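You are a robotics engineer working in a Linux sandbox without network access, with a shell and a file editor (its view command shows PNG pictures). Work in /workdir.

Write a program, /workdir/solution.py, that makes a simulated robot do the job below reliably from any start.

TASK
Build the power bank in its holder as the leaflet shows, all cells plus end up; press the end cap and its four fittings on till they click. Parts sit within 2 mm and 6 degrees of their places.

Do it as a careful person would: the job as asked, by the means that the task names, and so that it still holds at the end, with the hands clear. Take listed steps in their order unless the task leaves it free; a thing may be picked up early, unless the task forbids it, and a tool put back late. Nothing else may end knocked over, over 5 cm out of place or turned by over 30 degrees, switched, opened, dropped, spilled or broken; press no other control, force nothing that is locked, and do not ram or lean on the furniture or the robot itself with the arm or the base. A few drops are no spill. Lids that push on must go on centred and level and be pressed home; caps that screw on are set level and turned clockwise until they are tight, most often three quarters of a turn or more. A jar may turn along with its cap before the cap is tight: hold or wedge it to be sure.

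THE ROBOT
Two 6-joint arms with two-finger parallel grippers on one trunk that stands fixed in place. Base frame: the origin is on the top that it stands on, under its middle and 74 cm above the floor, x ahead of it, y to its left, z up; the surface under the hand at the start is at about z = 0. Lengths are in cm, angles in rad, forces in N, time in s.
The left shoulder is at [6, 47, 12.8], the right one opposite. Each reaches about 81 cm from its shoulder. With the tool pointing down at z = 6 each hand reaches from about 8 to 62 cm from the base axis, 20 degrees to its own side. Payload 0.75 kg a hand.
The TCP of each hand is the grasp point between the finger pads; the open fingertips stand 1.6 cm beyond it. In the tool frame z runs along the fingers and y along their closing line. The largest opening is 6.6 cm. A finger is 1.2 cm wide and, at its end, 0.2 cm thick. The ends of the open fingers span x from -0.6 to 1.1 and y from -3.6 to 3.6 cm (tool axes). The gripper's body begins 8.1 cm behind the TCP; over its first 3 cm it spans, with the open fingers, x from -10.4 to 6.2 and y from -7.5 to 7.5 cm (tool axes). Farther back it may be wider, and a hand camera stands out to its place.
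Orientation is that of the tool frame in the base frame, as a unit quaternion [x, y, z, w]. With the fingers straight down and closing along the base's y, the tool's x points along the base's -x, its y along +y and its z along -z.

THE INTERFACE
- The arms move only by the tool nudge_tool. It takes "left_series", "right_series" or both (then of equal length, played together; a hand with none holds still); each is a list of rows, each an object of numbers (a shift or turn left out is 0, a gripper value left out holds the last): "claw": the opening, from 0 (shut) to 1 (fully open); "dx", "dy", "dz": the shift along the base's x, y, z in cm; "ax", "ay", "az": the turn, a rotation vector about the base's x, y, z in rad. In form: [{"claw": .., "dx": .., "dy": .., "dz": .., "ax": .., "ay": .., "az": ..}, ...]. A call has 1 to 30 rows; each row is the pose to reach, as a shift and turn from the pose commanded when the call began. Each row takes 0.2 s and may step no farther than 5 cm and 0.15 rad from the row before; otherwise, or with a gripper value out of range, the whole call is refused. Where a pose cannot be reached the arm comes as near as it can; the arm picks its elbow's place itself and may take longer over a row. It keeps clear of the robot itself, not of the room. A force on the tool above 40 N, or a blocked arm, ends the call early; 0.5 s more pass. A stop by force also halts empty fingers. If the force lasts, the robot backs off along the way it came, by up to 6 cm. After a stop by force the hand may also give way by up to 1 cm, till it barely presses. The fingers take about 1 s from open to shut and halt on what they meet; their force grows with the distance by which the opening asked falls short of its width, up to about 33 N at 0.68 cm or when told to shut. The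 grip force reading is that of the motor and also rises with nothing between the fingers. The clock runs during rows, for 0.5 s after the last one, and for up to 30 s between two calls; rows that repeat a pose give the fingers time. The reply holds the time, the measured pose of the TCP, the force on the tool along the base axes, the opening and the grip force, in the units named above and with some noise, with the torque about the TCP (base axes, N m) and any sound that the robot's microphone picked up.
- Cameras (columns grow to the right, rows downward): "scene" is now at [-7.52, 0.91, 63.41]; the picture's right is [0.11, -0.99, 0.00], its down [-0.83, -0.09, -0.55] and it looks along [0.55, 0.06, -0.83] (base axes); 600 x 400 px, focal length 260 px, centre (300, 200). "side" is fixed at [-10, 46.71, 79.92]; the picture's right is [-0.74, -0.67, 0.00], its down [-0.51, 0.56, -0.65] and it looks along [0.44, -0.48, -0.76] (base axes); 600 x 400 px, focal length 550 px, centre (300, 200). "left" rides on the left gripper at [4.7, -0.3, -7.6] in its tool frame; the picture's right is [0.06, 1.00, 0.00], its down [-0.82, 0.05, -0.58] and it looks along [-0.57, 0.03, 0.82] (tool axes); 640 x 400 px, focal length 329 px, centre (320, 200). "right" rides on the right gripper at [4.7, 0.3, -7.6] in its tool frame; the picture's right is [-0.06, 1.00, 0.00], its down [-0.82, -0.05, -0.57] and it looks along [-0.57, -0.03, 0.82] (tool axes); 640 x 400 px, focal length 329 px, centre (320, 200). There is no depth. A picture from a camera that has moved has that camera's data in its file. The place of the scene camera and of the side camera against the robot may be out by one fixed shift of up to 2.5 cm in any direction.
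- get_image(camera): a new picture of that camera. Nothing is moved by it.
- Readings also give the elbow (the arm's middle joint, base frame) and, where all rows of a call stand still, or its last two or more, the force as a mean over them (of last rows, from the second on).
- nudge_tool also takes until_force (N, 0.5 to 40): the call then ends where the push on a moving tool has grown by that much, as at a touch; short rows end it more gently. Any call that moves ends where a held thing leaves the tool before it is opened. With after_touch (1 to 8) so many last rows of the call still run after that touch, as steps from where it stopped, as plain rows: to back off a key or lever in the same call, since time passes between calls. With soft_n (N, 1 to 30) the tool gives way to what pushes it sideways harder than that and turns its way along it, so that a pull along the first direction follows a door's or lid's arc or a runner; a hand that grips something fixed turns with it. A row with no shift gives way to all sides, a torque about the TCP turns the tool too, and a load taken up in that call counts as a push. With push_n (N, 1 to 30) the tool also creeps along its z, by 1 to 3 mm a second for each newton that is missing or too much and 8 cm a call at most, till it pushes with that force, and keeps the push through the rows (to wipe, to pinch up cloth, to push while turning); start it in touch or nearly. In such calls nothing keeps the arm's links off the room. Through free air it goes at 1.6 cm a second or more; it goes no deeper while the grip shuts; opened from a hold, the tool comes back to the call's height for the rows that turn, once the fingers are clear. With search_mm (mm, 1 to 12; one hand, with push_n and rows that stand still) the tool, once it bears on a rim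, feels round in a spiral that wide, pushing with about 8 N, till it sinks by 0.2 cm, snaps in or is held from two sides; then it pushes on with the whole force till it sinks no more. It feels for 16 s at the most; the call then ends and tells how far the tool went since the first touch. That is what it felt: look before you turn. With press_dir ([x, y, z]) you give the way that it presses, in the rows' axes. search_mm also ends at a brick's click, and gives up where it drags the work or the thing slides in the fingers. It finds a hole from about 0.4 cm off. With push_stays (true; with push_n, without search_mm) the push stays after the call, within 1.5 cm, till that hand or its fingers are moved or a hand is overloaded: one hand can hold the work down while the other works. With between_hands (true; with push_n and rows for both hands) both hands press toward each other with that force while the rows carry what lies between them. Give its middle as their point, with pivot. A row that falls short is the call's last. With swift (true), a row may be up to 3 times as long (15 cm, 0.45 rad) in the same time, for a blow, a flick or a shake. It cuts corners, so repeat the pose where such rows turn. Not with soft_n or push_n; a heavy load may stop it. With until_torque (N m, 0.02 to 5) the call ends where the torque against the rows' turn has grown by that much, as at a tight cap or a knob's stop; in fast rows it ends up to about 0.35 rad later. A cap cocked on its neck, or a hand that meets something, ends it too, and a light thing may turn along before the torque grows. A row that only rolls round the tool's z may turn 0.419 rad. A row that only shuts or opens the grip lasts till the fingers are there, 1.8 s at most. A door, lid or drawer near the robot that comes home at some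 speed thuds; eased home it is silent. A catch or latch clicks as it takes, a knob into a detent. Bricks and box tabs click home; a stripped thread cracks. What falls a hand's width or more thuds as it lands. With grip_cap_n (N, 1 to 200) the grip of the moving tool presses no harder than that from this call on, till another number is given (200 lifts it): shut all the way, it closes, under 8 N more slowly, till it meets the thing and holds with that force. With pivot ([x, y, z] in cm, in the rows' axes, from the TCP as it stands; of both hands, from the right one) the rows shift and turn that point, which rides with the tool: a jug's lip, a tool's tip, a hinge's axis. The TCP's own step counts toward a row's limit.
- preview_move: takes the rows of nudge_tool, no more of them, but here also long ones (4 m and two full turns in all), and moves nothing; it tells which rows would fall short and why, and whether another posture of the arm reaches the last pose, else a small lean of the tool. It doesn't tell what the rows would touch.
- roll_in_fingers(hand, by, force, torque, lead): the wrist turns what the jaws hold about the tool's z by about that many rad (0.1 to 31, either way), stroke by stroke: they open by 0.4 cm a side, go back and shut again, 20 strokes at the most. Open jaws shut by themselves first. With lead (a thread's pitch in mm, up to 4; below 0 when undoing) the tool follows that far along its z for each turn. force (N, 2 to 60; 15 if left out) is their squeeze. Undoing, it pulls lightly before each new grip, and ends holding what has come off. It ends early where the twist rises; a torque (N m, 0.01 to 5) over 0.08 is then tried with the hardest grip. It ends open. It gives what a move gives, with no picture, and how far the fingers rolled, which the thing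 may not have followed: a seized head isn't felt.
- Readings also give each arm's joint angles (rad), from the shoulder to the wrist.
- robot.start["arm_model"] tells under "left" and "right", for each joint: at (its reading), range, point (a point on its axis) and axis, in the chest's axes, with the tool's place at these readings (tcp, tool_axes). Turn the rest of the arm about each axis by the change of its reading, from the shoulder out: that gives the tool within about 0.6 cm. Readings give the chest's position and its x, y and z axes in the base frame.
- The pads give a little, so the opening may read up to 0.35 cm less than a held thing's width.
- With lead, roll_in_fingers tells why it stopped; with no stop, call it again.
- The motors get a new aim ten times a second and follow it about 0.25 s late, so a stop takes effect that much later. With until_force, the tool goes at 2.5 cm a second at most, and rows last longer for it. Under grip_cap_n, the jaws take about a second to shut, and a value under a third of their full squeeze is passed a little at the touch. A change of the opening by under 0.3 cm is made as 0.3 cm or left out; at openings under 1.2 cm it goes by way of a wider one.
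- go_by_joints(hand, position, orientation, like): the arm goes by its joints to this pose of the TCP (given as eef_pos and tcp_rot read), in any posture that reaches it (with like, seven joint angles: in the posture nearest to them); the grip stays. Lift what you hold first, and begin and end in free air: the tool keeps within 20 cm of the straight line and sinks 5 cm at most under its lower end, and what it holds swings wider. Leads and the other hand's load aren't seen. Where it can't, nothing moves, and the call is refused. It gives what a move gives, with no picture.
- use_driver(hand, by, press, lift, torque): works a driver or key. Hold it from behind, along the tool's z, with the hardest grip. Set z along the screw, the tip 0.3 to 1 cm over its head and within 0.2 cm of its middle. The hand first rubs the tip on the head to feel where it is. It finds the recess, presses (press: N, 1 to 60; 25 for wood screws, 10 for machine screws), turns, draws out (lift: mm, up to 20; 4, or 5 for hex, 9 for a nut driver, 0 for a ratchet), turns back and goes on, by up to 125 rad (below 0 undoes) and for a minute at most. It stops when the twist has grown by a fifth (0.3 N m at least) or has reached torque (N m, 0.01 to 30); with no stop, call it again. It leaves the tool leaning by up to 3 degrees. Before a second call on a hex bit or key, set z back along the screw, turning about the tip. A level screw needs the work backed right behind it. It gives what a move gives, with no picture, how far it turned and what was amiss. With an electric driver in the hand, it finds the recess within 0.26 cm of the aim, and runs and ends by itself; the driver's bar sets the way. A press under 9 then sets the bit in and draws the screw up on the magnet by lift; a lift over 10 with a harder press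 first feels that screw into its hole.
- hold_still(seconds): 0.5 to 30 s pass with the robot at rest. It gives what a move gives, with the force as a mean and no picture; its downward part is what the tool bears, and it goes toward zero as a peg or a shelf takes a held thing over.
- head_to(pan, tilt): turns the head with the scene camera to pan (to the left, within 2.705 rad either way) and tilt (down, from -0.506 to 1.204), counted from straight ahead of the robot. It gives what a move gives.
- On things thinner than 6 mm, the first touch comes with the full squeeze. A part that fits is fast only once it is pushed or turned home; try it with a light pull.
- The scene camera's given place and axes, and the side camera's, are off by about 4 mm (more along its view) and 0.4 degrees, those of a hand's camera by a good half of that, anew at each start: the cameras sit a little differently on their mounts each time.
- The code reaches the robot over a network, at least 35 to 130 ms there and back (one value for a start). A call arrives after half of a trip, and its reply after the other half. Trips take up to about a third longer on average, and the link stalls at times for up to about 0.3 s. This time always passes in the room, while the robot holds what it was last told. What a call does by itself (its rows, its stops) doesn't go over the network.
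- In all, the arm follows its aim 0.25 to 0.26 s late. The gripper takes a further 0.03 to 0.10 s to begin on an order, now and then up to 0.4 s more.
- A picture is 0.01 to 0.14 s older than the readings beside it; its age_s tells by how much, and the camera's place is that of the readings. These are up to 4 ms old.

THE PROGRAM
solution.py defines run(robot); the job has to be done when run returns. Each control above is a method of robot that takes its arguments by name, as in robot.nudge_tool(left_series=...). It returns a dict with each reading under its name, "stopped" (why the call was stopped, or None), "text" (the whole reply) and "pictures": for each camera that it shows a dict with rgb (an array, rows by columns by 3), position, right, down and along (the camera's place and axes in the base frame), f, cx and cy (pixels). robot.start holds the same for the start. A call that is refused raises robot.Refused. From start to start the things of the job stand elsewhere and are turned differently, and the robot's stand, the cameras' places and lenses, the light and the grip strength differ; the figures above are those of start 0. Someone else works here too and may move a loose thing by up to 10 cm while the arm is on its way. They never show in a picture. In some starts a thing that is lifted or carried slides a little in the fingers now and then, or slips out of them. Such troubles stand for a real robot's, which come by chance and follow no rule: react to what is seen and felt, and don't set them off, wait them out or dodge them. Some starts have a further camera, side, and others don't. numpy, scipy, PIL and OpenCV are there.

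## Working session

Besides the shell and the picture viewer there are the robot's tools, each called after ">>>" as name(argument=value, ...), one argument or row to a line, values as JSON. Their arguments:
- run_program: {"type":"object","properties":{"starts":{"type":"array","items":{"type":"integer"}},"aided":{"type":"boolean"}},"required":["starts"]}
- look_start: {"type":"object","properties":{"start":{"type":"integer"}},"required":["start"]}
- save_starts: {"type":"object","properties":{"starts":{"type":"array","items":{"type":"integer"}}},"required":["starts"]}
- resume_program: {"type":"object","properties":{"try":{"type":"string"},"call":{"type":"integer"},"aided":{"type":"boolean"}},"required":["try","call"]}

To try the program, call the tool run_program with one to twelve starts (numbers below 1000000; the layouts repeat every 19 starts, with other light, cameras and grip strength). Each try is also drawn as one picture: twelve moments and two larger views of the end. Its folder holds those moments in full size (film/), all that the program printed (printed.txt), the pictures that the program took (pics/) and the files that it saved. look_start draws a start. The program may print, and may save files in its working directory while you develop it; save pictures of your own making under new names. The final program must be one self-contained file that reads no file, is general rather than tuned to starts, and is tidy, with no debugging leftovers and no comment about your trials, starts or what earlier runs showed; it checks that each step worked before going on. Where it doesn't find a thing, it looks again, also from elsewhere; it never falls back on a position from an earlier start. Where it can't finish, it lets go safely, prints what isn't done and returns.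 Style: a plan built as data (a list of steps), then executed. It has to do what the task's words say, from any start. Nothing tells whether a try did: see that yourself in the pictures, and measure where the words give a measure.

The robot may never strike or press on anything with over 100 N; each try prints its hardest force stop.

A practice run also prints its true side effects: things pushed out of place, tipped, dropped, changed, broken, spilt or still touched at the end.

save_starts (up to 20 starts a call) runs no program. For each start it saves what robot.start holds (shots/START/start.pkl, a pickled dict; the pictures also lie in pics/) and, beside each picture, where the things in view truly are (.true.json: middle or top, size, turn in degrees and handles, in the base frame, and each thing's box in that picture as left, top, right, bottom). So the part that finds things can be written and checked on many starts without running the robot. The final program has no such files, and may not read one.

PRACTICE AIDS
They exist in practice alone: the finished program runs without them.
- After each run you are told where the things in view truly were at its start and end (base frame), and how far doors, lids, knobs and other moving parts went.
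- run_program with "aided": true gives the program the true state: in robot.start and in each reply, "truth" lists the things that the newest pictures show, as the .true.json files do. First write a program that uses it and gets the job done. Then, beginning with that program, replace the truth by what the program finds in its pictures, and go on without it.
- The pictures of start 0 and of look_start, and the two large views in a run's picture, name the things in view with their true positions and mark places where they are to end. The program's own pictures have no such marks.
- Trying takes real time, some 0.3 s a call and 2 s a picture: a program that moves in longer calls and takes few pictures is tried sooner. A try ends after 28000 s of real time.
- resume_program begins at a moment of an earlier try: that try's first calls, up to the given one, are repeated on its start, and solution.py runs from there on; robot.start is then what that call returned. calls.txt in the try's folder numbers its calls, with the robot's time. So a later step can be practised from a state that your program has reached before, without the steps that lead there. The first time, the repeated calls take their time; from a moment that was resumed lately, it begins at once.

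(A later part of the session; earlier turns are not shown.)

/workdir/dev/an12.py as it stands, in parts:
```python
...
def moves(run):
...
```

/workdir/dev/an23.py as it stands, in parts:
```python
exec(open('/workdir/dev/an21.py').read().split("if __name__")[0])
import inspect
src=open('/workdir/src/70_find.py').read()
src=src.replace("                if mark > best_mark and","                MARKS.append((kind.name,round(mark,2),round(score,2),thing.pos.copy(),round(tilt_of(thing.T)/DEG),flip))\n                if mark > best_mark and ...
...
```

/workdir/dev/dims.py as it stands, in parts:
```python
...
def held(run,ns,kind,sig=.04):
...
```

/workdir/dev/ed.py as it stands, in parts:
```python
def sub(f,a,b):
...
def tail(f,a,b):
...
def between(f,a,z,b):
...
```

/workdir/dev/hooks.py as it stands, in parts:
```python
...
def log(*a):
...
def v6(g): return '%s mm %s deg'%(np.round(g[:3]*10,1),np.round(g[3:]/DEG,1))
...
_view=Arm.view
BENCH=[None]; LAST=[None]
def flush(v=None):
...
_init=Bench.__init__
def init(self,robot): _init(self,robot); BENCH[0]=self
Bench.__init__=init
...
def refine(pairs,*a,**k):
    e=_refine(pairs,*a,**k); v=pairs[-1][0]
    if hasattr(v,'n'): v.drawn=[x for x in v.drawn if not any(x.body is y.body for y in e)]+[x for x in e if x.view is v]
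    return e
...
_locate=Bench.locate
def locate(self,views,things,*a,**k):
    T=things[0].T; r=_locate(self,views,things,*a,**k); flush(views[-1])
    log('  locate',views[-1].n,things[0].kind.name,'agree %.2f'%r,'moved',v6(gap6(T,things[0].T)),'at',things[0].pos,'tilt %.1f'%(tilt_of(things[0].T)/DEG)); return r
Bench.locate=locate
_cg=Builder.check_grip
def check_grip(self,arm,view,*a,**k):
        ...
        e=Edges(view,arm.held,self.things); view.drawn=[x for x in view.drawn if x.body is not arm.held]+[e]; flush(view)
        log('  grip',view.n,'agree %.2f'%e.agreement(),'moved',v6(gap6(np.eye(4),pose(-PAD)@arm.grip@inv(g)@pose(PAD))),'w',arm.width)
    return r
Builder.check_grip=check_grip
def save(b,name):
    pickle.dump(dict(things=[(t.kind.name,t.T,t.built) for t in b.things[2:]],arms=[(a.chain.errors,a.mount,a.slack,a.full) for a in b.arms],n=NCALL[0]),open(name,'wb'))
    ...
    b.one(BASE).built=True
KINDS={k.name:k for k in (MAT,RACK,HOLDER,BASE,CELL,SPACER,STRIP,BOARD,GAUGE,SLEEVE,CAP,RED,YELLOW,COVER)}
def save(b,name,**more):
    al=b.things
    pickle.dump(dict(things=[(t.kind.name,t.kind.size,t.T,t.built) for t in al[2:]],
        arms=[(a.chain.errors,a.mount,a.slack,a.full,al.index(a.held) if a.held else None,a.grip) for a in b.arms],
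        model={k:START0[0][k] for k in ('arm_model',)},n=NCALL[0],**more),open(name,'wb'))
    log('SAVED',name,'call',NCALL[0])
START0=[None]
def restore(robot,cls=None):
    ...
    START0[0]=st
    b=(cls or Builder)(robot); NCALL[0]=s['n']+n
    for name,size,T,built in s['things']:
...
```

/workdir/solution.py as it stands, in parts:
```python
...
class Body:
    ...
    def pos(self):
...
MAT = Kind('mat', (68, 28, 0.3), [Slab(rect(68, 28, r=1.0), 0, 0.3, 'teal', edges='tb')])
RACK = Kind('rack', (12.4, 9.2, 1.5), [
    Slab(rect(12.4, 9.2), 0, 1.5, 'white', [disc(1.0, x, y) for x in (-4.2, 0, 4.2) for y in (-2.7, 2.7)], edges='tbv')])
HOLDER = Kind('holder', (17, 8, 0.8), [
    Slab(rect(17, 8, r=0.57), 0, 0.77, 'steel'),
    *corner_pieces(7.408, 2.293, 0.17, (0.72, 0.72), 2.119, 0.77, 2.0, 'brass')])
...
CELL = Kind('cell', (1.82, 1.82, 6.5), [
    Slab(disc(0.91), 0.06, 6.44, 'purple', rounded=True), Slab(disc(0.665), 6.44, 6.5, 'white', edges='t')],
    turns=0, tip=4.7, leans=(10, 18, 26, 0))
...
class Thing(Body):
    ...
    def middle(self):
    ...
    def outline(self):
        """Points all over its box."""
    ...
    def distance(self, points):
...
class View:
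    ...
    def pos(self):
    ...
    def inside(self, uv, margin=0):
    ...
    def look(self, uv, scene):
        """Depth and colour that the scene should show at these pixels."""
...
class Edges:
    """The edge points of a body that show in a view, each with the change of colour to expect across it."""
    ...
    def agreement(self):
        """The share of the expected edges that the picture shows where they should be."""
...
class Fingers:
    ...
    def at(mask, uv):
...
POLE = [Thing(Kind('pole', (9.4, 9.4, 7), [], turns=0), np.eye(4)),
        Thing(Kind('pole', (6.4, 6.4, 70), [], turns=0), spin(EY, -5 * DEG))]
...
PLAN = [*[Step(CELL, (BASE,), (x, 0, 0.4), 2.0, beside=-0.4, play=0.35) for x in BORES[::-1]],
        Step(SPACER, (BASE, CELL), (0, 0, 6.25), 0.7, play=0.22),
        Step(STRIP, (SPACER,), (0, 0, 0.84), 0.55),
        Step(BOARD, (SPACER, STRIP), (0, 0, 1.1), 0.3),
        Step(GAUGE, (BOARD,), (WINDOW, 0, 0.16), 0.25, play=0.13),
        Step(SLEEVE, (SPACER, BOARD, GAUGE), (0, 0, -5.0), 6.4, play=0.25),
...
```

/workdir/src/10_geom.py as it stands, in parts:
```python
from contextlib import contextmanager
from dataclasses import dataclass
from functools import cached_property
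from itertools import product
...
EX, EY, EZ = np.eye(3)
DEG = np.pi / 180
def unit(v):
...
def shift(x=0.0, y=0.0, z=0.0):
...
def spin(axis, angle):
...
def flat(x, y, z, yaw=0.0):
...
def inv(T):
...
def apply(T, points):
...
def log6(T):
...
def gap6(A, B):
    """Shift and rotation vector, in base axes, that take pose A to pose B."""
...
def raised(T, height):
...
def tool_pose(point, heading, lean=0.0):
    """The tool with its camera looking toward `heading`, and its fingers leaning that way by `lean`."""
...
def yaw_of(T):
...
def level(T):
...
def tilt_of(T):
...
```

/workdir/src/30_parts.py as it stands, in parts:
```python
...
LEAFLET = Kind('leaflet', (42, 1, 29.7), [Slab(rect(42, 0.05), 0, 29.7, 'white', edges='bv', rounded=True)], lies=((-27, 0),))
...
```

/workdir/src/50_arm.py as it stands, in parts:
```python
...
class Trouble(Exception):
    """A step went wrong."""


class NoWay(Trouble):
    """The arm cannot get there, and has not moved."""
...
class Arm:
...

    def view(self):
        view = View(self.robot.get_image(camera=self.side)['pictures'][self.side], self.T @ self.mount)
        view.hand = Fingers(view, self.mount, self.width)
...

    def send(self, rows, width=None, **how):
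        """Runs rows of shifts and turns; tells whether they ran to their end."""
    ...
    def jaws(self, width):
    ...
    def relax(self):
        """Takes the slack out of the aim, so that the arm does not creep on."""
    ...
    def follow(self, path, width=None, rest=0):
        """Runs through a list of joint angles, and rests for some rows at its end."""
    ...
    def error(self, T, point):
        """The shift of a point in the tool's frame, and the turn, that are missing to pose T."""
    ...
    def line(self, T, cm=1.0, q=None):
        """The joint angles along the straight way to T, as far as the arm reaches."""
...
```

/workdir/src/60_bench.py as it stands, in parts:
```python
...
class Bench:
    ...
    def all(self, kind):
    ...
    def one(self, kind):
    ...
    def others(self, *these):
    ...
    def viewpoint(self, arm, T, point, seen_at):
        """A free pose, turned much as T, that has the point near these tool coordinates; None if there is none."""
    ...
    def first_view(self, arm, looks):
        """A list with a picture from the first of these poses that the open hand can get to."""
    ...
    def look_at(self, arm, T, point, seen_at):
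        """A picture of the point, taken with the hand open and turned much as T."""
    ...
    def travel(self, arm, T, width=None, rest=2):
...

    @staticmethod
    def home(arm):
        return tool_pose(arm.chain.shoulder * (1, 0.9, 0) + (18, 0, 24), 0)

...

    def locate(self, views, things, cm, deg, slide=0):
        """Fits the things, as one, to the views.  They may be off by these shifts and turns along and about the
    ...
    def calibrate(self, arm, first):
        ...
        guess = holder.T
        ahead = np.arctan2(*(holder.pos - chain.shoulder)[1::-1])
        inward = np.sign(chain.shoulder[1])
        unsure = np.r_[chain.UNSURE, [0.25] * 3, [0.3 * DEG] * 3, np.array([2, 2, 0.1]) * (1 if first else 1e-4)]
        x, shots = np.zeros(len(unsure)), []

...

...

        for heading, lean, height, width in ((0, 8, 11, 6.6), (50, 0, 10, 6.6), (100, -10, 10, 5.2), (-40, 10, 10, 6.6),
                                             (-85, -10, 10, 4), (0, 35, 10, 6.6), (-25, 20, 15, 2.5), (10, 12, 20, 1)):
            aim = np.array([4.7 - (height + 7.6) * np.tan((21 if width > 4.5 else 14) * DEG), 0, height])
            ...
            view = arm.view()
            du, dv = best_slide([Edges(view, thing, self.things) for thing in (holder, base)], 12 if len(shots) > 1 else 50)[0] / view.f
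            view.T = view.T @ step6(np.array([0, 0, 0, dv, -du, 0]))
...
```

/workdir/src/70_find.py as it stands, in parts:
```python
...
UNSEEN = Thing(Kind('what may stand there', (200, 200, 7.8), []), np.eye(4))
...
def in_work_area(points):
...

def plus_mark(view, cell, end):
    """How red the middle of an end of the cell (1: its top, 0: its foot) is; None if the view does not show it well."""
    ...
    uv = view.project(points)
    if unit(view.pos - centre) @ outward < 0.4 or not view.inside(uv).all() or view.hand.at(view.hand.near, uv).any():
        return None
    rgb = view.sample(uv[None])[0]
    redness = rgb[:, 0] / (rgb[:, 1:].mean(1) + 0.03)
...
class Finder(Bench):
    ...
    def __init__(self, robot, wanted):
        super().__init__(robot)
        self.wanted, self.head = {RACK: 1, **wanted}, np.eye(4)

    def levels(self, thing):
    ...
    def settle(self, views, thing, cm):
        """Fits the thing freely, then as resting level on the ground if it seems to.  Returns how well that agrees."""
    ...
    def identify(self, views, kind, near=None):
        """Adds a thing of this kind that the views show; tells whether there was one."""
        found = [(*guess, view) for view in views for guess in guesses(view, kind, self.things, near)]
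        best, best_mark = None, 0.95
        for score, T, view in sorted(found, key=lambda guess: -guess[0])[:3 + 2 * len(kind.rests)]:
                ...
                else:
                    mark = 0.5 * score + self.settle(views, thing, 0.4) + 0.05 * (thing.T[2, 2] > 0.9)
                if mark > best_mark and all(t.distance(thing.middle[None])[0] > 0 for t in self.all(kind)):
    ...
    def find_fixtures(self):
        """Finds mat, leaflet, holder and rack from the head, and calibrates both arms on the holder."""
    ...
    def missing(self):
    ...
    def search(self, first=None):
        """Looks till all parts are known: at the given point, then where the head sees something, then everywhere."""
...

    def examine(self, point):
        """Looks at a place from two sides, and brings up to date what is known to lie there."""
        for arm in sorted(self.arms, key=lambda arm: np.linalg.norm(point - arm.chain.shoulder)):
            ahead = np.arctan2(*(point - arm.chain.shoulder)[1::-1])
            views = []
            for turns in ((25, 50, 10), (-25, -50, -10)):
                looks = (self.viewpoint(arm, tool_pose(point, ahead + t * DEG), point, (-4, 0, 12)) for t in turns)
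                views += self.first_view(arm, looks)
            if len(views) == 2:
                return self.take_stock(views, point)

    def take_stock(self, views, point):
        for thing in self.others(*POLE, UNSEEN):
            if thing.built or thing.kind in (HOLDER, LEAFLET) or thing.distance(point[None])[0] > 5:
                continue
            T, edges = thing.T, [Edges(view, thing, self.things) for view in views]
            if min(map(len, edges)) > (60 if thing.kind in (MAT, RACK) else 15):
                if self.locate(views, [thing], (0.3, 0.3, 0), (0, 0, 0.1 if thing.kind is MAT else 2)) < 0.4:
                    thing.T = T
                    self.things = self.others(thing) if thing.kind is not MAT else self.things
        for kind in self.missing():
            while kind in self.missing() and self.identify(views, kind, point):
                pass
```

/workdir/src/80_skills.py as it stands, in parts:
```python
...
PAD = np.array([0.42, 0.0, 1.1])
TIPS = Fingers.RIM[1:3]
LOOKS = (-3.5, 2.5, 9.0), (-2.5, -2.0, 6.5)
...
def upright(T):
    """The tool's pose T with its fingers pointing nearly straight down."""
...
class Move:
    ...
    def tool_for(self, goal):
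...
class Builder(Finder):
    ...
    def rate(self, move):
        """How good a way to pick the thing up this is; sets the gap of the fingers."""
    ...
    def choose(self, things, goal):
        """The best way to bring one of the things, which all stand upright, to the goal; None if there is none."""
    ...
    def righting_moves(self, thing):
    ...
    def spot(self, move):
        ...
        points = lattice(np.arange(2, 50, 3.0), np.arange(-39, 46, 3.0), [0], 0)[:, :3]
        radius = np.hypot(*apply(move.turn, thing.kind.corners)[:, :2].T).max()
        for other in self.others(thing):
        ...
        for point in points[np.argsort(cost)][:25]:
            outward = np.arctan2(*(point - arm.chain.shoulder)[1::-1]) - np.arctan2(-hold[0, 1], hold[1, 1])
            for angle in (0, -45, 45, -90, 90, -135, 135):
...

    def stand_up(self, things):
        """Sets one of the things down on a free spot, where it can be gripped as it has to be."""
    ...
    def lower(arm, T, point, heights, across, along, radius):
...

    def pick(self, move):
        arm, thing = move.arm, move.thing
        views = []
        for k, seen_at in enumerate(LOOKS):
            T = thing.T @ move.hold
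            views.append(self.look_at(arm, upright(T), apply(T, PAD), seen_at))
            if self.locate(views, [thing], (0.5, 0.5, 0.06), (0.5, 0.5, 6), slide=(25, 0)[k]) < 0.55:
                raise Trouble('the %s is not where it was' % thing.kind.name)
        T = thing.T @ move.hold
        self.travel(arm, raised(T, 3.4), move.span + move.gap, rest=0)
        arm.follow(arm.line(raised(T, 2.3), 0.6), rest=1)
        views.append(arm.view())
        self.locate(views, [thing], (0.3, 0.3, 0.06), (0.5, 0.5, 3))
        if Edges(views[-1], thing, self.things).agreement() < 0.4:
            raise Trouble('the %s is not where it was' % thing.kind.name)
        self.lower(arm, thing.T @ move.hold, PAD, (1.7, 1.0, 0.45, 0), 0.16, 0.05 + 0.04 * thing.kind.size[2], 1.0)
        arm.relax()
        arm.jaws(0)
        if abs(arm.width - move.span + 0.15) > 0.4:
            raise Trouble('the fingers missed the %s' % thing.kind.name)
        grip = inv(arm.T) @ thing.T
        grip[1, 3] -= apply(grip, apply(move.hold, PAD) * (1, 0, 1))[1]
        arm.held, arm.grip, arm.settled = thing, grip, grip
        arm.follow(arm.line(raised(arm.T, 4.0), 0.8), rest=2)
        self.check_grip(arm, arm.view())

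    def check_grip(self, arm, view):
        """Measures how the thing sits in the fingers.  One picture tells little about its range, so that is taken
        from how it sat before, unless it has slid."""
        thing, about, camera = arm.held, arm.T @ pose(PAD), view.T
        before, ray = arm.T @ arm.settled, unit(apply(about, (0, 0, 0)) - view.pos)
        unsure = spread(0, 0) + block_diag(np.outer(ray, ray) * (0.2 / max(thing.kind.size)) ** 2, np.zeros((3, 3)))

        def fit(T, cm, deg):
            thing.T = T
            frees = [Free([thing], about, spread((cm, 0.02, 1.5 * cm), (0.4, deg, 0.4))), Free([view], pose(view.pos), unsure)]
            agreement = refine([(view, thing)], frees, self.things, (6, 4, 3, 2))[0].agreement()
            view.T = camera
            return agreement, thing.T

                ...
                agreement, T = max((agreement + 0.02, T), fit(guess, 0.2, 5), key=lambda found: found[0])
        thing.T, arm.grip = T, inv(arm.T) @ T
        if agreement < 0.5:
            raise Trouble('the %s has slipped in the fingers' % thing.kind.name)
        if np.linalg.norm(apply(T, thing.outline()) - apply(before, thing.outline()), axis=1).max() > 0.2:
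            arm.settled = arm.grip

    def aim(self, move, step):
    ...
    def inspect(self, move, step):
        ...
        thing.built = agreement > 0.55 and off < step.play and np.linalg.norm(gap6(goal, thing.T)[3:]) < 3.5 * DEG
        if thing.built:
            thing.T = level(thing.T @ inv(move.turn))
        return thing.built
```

```bash
cd /workdir && python3 - <<'P'
import sys; sys.path.insert(0,'dev')
from ed import *
f='src/70_find.py'
sub(f,'best, best_mark = None, 0.95','best, best_mark = None, 1.1')
sub(f,'+ 0.05 * (thing.T[2, 2] > 0.9)','+ 0.08 * (thing.T[2, 2] > 0.9)')
sub(f,'''        self.wanted, self.head = {RACK: 1, **wanted}, np.eye(4)
''','''        self.wanted = dict(sorted({RACK: 1, **wanted}.items(), key=lambda item: -sum(item[0].size)))
        self.head = np.eye(4)
''')
tail(f,'    def examine(self','''    def examine(self, point):
        """Looks at a place steeply and at a slant, and brings up to date what is known to lie there."""
        arms = sorted(self.arms, key=lambda arm: np.linalg.norm(point - arm.chain.shoulder))
        for arm, heading in product(arms, (0, 30, -30, 60, -60, 90, -90)):
            T = tool_pose(point, arm.bearing(point) + heading * DEG * np.sign(arm.chain.shoulder[1]))
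            looks = [self.viewpoint(arm, T, point, seen_at) for seen_at in ((-12, -1.5, 11), (-2, 1.5, 12))]
            if all(look is not None for look in looks):
                views = [view for look in looks for view in self.first_view(arm, [look])]
                if len(views) == 2:
                    return self.take_stock(views, point)

    def take_stock(self, views, point):
        for thing in self.others(*POLE, UNSEEN):
            if thing.built or thing.kind in (HOLDER, LEAFLET) or thing.distance(point[None])[0] > 5:
                continue
            T, edges = thing.T, [Edges(view, thing, self.things) for view in views]
            if min(map(len, edges)) > (60 if thing.kind in (MAT, RACK) else 15):
                if self.locate(views, [thing], (0.3, 0.3, 0), (0, 0, 0.1 if thing.kind is MAT else 2)) < 0.4:
                    thing.T = T
                    self.things = self.others(thing) if thing.kind is not MAT else self.things
        kinds = self.missing()
        while any([self.identify(views, kind, point) for kind in kinds]):
            kinds = self.missing()

    def read_poles(self, cell, views):
        """Turns the cell's pose end for end if the views show that its plus end is the other one.
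        Tells whether they show an end at all."""
        for end in (1, 0):
            marks = [mark for mark in (plus_mark(view, cell, end) for view in views) if mark is not None]
            if marks:
                if (max(marks) > 1.3) != end:
                    cell.T = cell.T @ shift(z=CELL.size[2]) @ spin(EX, np.pi)
                return True
        return False

    def look_at_end(self, cell):
        """Finds out which end of a lying cell is plus."""
        arms = sorted(self.arms, key=lambda arm: np.linalg.norm(cell.middle - arm.chain.shoulder))
        for arm, askew, end in product(arms, (0, 25, -25, 45, -45), (0, 1)):
            point, inward = apply(cell.T, (0, 0, end * CELL.size[2])), cell.T[:3, 2] * (1 - 2 * end)
            T = tool_pose(point, np.arctan2(inward[1], inward[0]) + askew * DEG)
            views = self.first_view(arm, [self.viewpoint(arm, T, point, (-7, 0, 5))])
            if views and self.locate(views, [cell], (0.5, 0.5, 0.06), (0.5, 0.5, 6), slide=20) < 0.5:
                raise Trouble('the cell is not where it was', cell)
            if self.read_poles(cell, views):
                return
        raise Trouble('neither end of a lying cell can be seen')
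''')
sub(f,'''    if unit(view.pos - centre) @ outward < 0.4 or not view.inside(uv).all() or view.hand.at(view.hand.near, uv).any():
        return None
''','''    reach = view.look(uv, scene)[0]
    if unit(view.pos - centre) @ outward < 0.4 or not view.inside(uv).all() or reach.min() < (centre - view.pos) @ view.T[:3, 2] - 1:
        return None
''')
sub(f,'def plus_mark(view, cell, end):','def plus_mark(view, cell, end, scene):')
sub(f,'(plus_mark(view, cell, end) for view','(plus_mark(view, cell, end, self.things) for view')
f='src/50_arm.py'
sub(f,'''    """A step went wrong."""
''','''    """A step went wrong.  `lost` is the thing, if any, whose place is no longer known."""

    def __init__(self, what, lost=None):
        super().__init__(what)
        self.lost = lost
''')
sub(f,'''    def view(self):
''','''    def bearing(self, point):
        """The direction from the shoulder to the point."""
        return np.arctan2(*(point - self.chain.shoulder)[1::-1])

    def view(self):
''')
f='src/60_bench.py'
sub(f,"ahead = np.arctan2(*(holder.pos - chain.shoulder)[1::-1])","ahead = arm.bearing(holder.pos)")
sub(f,'''((0, 8, 11, 6.6), (50, 0, 10, 6.6), (100, -10, 10, 5.2), (-40, 10, 10, 6.6),
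                                             (-85, -10, 10, 4), (0, 35, 10, 6.6), (-25, 20, 15, 2.5), (10, 12, 20, 1)):''','''((10, 12, 20, 6.6), (0, 8, 11, 6.6), (50, 0, 10, 6.6), (100, -10, 10, 5.2),
                                             (-40, 10, 10, 6.6), (-85, -10, 10, 4), (0, 35, 10, 6.6), (-25, 20, 15, 2.5),
                                             (10, 12, 20, 1)):''')
sub(f,"12 if len(shots) > 1 else 50)[0]","(75, 40, 40, 14)[min(len(shots), 3)])[0]")
sub(f,"np.array([2, 2, 0.1])","np.array([3, 3, 0.1])")
f='src/80_skills.py'
sub(f,"outward = np.arctan2(*(point - arm.chain.shoulder)[1::-1]) - np","outward = arm.bearing(point) - np")
sub(f,"        radius = np.hypot(*apply(move.turn","        points = points[in_work_area(points)]\n        radius = np.hypot(*apply(move.turn")
between(f,'    def stand_up(self','    @staticmethod\n    def lower','''    def stand_up(self, thing):
        """Sets the thing down on a free spot, where it can be gripped as it has to be."""
        if thing.kind is CELL and abs(thing.T[2, 2]) < 0.7:
            self.look_at_end(thing)
        rated = [(self.rate(move) + 6 * steepness, move) for move, steepness in self.righting_moves(thing)]
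        for score, move in sorted(rated, key=lambda pair: -pair[0])[:12]:
            goal = self.spot(move) if score > -np.inf else None
            if goal is not None:
                self.pick(move)
                return self.set_down(move, goal)
        raise NoWay('there is no way to grip the %s' % thing.kind.name)

    def set_down(self, move, goal):
        arm = move.arm
        self.travel(arm, raised(move.tool_for(goal), 2.5))
        heights = (1.7, 1.1, 0.6) if self.check_grip(arm, arm.view()) else (2.2,)
        T, foot = move.tool_for(goal), apply(arm.grip @ inv(move.turn), (0, 0, 0))
        self.lower(arm, T, foot, heights, 1.0, 0.3, 0)
        arm.send([(0, 0, self.sink(arm, T, foot, 0, patience=1)[1], 0, 0, 0)])
        move.thing.T = flat(*apply(arm.T, foot)[:2], 0, yaw_of(goal)) @ move.turn
        self.release(move, 1.6)

''')
between(f,'    def pick(self','    def check_grip','''    def pick(self, move):
        arm, thing, views = move.arm, move.thing, []
        gone = Trouble('the %s is not where it was' % thing.kind.name, thing)
        for seen_at in LOOKS:
            T = thing.T @ move.hold
            views.append(self.look_at(arm, upright(T), apply(T, PAD), seen_at))
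            if self.locate(views, [thing], (0.5, 0.5, 0.1), (1, 1, 6), slide=25 * (len(views) == 1)) < 0.55:
                raise gone
        self.settle(views, thing, 0.2)
        T = thing.T @ move.hold
        self.travel(arm, raised(T, 3.4), move.span + move.gap, rest=0)
        arm.follow(arm.line(raised(T, 2.3), 0.6), rest=1)
        views.append(arm.view())
        self.locate(views, [thing], (0.3, 0.3, 0.06), (0.5, 0.5, 3))
        if Edges(views[-1], thing, self.things).agreement() < 0.4:
            raise gone
        axis = thing.T[:3, 2]
        if thing.kind is CELL and self.read_poles(thing, views) and thing.T[:3, 2] @ axis < 0:
            raise Trouble('the cell is the other way round')
        self.lower(arm, thing.T @ move.hold, PAD, (1.7, 1.0, 0.45, 0), 0.16, 0.05 + 0.04 * thing.kind.size[2], 1.0)
        arm.relax()
        arm.jaws(0)
        if abs(arm.width - move.span + 0.15) > 0.4:
            self.release(move, move.gap)
            raise Trouble('the fingers missed the %s' % thing.kind.name, thing)
        grip = inv(arm.T) @ thing.T
        grip[1, 3] -= apply(grip, apply(move.hold, PAD) * (1, 0, 1))[1]
        arm.held, arm.grip, arm.settled, self.carried = thing, grip, grip, move
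        arm.follow(arm.line(raised(arm.T, 4.0), 0.8), rest=2)
        self.watch_grip(arm)

    def watch_grip(self, arm):
        """A picture, in which the held thing has been measured."""
        view = arm.view()
        if not self.check_grip(arm, view):
            raise Trouble('the %s has slipped in the fingers' % arm.held.kind.name, arm.held)
        return view

''')
sub(f,'''from how it sat before, unless it has slid."""''','''from how it sat before, unless it has slid.  Tells whether the thing was found there."""''')
sub(f,'''        thing.T, arm.grip = T, inv(arm.T) @ T
        if agreement < 0.5:
            raise Trouble('the %s has slipped in the fingers' % thing.kind.name)
        if np.linalg.norm(apply(T, thing.outline()) - apply(before, thing.outline()), axis=1).max() > 0.2:
            arm.settled = arm.grip
''','''        if agreement < 0.5 or arm.width < 0.3:
            thing.T = before
            return False
        thing.T, arm.grip = T, inv(arm.T) @ T
        if np.linalg.norm(apply(T, thing.outline()) - apply(before, thing.outline()), axis=1).max() > 0.2:
            arm.settled = arm.grip
        return True
''')
sub(f,'''            views.append(arm.view())
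            self.check_grip(arm, views[-1])
''','''            views.append(self.watch_grip(arm))
''')
sub(f,'''        if thing.built:
            thing.T = level(thing.T @ inv(move.turn))
        return thing.built
''','''        if not thing.built:
            raise Trouble('the %s does not sit right' % thing.kind.name, None if agreement > 0.55 else thing)
        thing.T = level(thing.T @ inv(move.turn))

    def fetch(self, step):
        """Picks up a part for the step, after standing one up if need be."""
        loose = [thing for thing in self.all(step.kind) if not thing.built]
        for _ in range(4):
            move = self.choose([thing for thing in loose if tilt_of(thing.T) < 0.3], self.goal(step))
            if move:
                self.pick(move)
                return move
            for thing in sorted(loose, key=lambda thing: -thing.T[2, 2]):
                with suppress(NoWay):
                    self.stand_up(thing)
                    break
        raise Trouble('there is no way to grip the %s' % step.kind.name)

    def empty_hands(self):
        """Puts down whatever is still in the fingers."""
        for arm in self.arms:
            if arm.held and arm.width > 0.3:
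                arm.follow(arm.line(raised(arm.T, 3.0), 0.8))
                goal = self.spot(self.carried)
                if goal is None:
                    raise Trouble('there is no room to put the %s down' % arm.held.kind.name)
                self.set_down(self.carried, goal)
            arm.held = None

    def do(self, step):
        """Carries out one step of the plan, and tries again when it goes wrong."""
        place = None
        for attempt in range(8):
            try:
                self.search(place)
                move = self.fetch(step)
                self.insert(move, step)
                self.release(move, 0.8)
                return self.inspect(move, step)
            except Trouble as trouble:
                print('%s; trying again' % trouble)
                lost = trouble.lost or next((arm.held for arm in self.arms if arm.held and arm.width <= 0.3), None)
                self.empty_hands()
                place = np.r_[lost.middle[:2], 1.0] if lost else None
                self.things = self.others(lost)
        raise Trouble('too many tries have failed')
''')
sub('src/10_geom.py','from contextlib import contextmanager\n','from collections import Counter\nfrom contextlib import contextmanager, suppress\n')
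P
cat > src/95_run.py <<'P'
def run(robot):
    builder, done = Builder(robot, Counter(step.kind for step in PLAN)), 0
    try:
        builder.find_fixtures()
        for step in PLAN:
            builder.do(step)
            done += 1
        print('The power bank is built.')
    except (Trouble, robot.Refused) as trouble:
        print('Stopped: %s.  Not done: %s.' % (trouble, ', '.join(step.kind.name for step in PLAN[done:])))
    for finish in (builder.empty_hands, *[partial(builder.park, arm) for arm in builder.arms]):
        with suppress(Trouble, robot.Refused):
            finish()
P
sed -i 's/from functools import cached_property/from functools import cached_property, partial/' src/10_geom.py
python3 - <<'P'
import sys; sys.path.insert(0,'/workdir/dev')
from ed import *
f='/workdir/dev/hooks.py'
s=open(f).read()
i=s.index('def save(b,name):'); j=s.index('KINDS={')
s=s[:i]+s[j:]
s=s.replace("(MAT,RACK,HOLDER,","(MAT,LEAFLET,RACK,HOLDER,")
s=s.replace("al=b.things\n","al=b.others(UNSEEN)\n").replace("n=NCALL[0],**more)","n=NCALL[0],head=b.head,**more)")
s=s.replace("b=(cls or Builder)(robot); NCALL[0]=s['n']+n","b=Builder(robot,Counter(x.kind for x in PLAN)); NCALL[0]=s['n']+n; b.head=s['head']")
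s=s.replace("def init(self,robot): _init(self,robot); BENCH[0]=self","def init(self,robot): _init(self,robot); BENCH[0]=self; START0[0]=robot.start")
s=s.replace('''    T=things[0].T; r=_locate(self,views,things,*a,**k); flush(views[-1])
''','''    T=things[0].T; r=_locate(self,views,things,*a,**k)
    if QUIET[0]: return r
    flush(views[-1])
''')
s=s.replace("BENCH=[None];","QUIET=[0]; BENCH=[None];")
s=s.replace("if hasattr(v,'n'): v.drawn","if hasattr(v,'n') and not QUIET[0]: v.drawn")
s+='''
def wrap_method(cls,name):
    def deco(f):
        old=getattr(cls,name); static=isinstance(cls.__dict__[name],staticmethod)
        new=lambda *a,**k: f(old,*a,**k)
        setattr(cls,name,staticmethod(new) if static else new)
    return deco
@wrap_method(Finder,'identify')
def _(old,self,views,kind,near=None):
    QUIET[0]+=1
    try: r=old(self,views,kind,near)
    finally: QUIET[0]-=1
    if r:
        t=self.things[-1]; es=[Edges(v,t,self.things) for v in views]
        log('  FOUND',kind.name,t.middle,'z %.2f tilt %.0f yaw %.0f'%(t.pos[2],tilt_of(t.T)/DEG,yaw_of(t.T)/DEG),['%.2f'%e.agreement() for e in es])
        for v,e in zip(views,es):
            if hasattr(v,'n'): v.drawn.append(e); flush(v)
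    return r
@wrap_method(Finder,'take_stock')
def _(old,self,views,point):
    log('EXAMINE',point,views[0].side,[v.n for v in views]); before=list(self.things); [flush(v) for v in views]; old(self,views,point)
    for t in before:
        if t not in self.things: log('  DROPPED',t.kind.name,t.middle)
@wrap_method(Finder,'overview')
def _(old,self):
    v=old(self); NCALL[0]+=1; pickle.dump(dict(png=cv2.imencode('.png',np.round(v.rgb*255).astype(np.uint8))[1],T=v.T,f=v.f,side='scene',held=None,tool=None,
        things=[(t.kind.name,t.kind.size,t.T,t.built) for t in self.things]),open('v%04d.pkl'%NCALL[0],'wb')); log('OVERVIEW',NCALL[0]); return v
@wrap_method(Finder,'find_fixtures')
def _(old,self):
    NCALL[0]+=1; old(self); log('CALIBRATED',self.one(HOLDER).pos,'head',v6(log6(self.head)),[a.chain.errors[:6]/DEG for a in self.arms],'time %.0f'%(time.time()-T0)); save(self,'cal.pkl')
@wrap_method(Finder,'read_poles')
def _(old,self,cell,views):
    log('  POLES',[v.n for v in views],'tilt %.0f'%(tilt_of(cell.T)/DEG),[[m and round(float(m),2) for m in (plus_mark(v,cell,e,self.things) for v in views)] for e in (1,0)]); return old(self,cell,views)
@wrap_method(Builder,'sink')
def _(old,arm,T,point,depth,**k):
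    e0=-arm.error(T,point); r=old(arm,T,point,depth,**k); log('  SINK',NCALL[0],'from',v6(e0),'rests %.2f owed %.2f'%r,'now',v6(-arm.error(T,point))); return r
@wrap_method(Arm,'press')
def _(old,self):
    T=self.T; n=NCALL[0]; old(self); log('  PRESS',NCALL[0]-n-1,'steps, clicked',self.clicked,v6(gap6(T,self.T)))
@wrap_method(Arm,'jaws')
def _(old,self,w):
    T=self.T; old(self,w); log('  jaws',v6(gap6(T,self.T)),'w',self.width)
@wrap_method(Builder,'pick')
def _(old,self,m):
    T=m.thing.T@m.hold; log(' PICK',NCALL[0],m.thing.kind.name,m.arm.side,m.thing.middle,'tilt %.0f'%(tilt_of(m.thing.T)/DEG),'gap',m.gap,'tool z',T[:3,2]); old(self,m); log('  tips in part',apply(inv(m.arm.grip),TIPS)[:,2])
@wrap_method(Builder,'set_down')
def _(old,self,m,goal):
    log(' SETDOWN',NCALL[0],m.thing.kind.name,goal[:3,3]); old(self,m,goal)
@wrap_method(Builder,'inspect')
def _(old,self,m,step):
    try: old(self,m,step)
    finally: g=self.goal(step)@(np.eye(4) if m.thing.built else m.turn); log('RESULT',step.kind.name,m.thing.built,v6(log6(inv(g)@m.thing.T)))
@wrap_method(Builder,'do')
def _(old,self,step):
    i=[k for k,x in enumerate(PLAN) if x is step][0]; log('STEP',i,step.kind.name,NCALL[0],'time %.0f cpu %.0f'%(time.time()-T0,time.process_time()))
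    try: old(self,step)
    except Exception as e:
        log(traceback.format_exc())
        raise e if isinstance(e,Trouble) else Trouble('CRASH %r'%e)
    save(self,'s%d.pkl'%i,step=i)
@wrap_method(Finder,'search')
def _(old,self,*a):
    n=NCALL[0]; old(self,*a)
    if NCALL[0]>n+2: log('SEARCHED time %.0f cpu %.0f'%(time.time()-T0,time.process_time())); save(self,'f%d.pkl'%NCALL[0],step=sum(t.built for t in self.things)-2)
_print=print
def print(*a):
    _print(*a); log('PRINT',NCALL[0],*a)
'''
s=s.replace("log('  grip',view.n,'agree","log('  grip',view.n,r,'agree")
open(f,'w').write(s)
P
cat > dev/x_r.py <<'P'
def run(robot):
    b,s=restore(robot)
    try:
        for step in PLAN[s.get('step',-1)+1:LAST]: b.do(step)
        print('done')
    except Exception as e:
        log(traceback.format_exc()); print('failed',e)
LAST=None
P
dev/build.sh dev/hooks.py && echo built && python3 -c "
exec(open('solution.py').read().replace(\"open('log.txt'\",\"open('/tmp/log.txt'\").replace(\"open('moves.pkl'\",\"open('/tmp/moves.pkl'\"))"
```

```text
built
```

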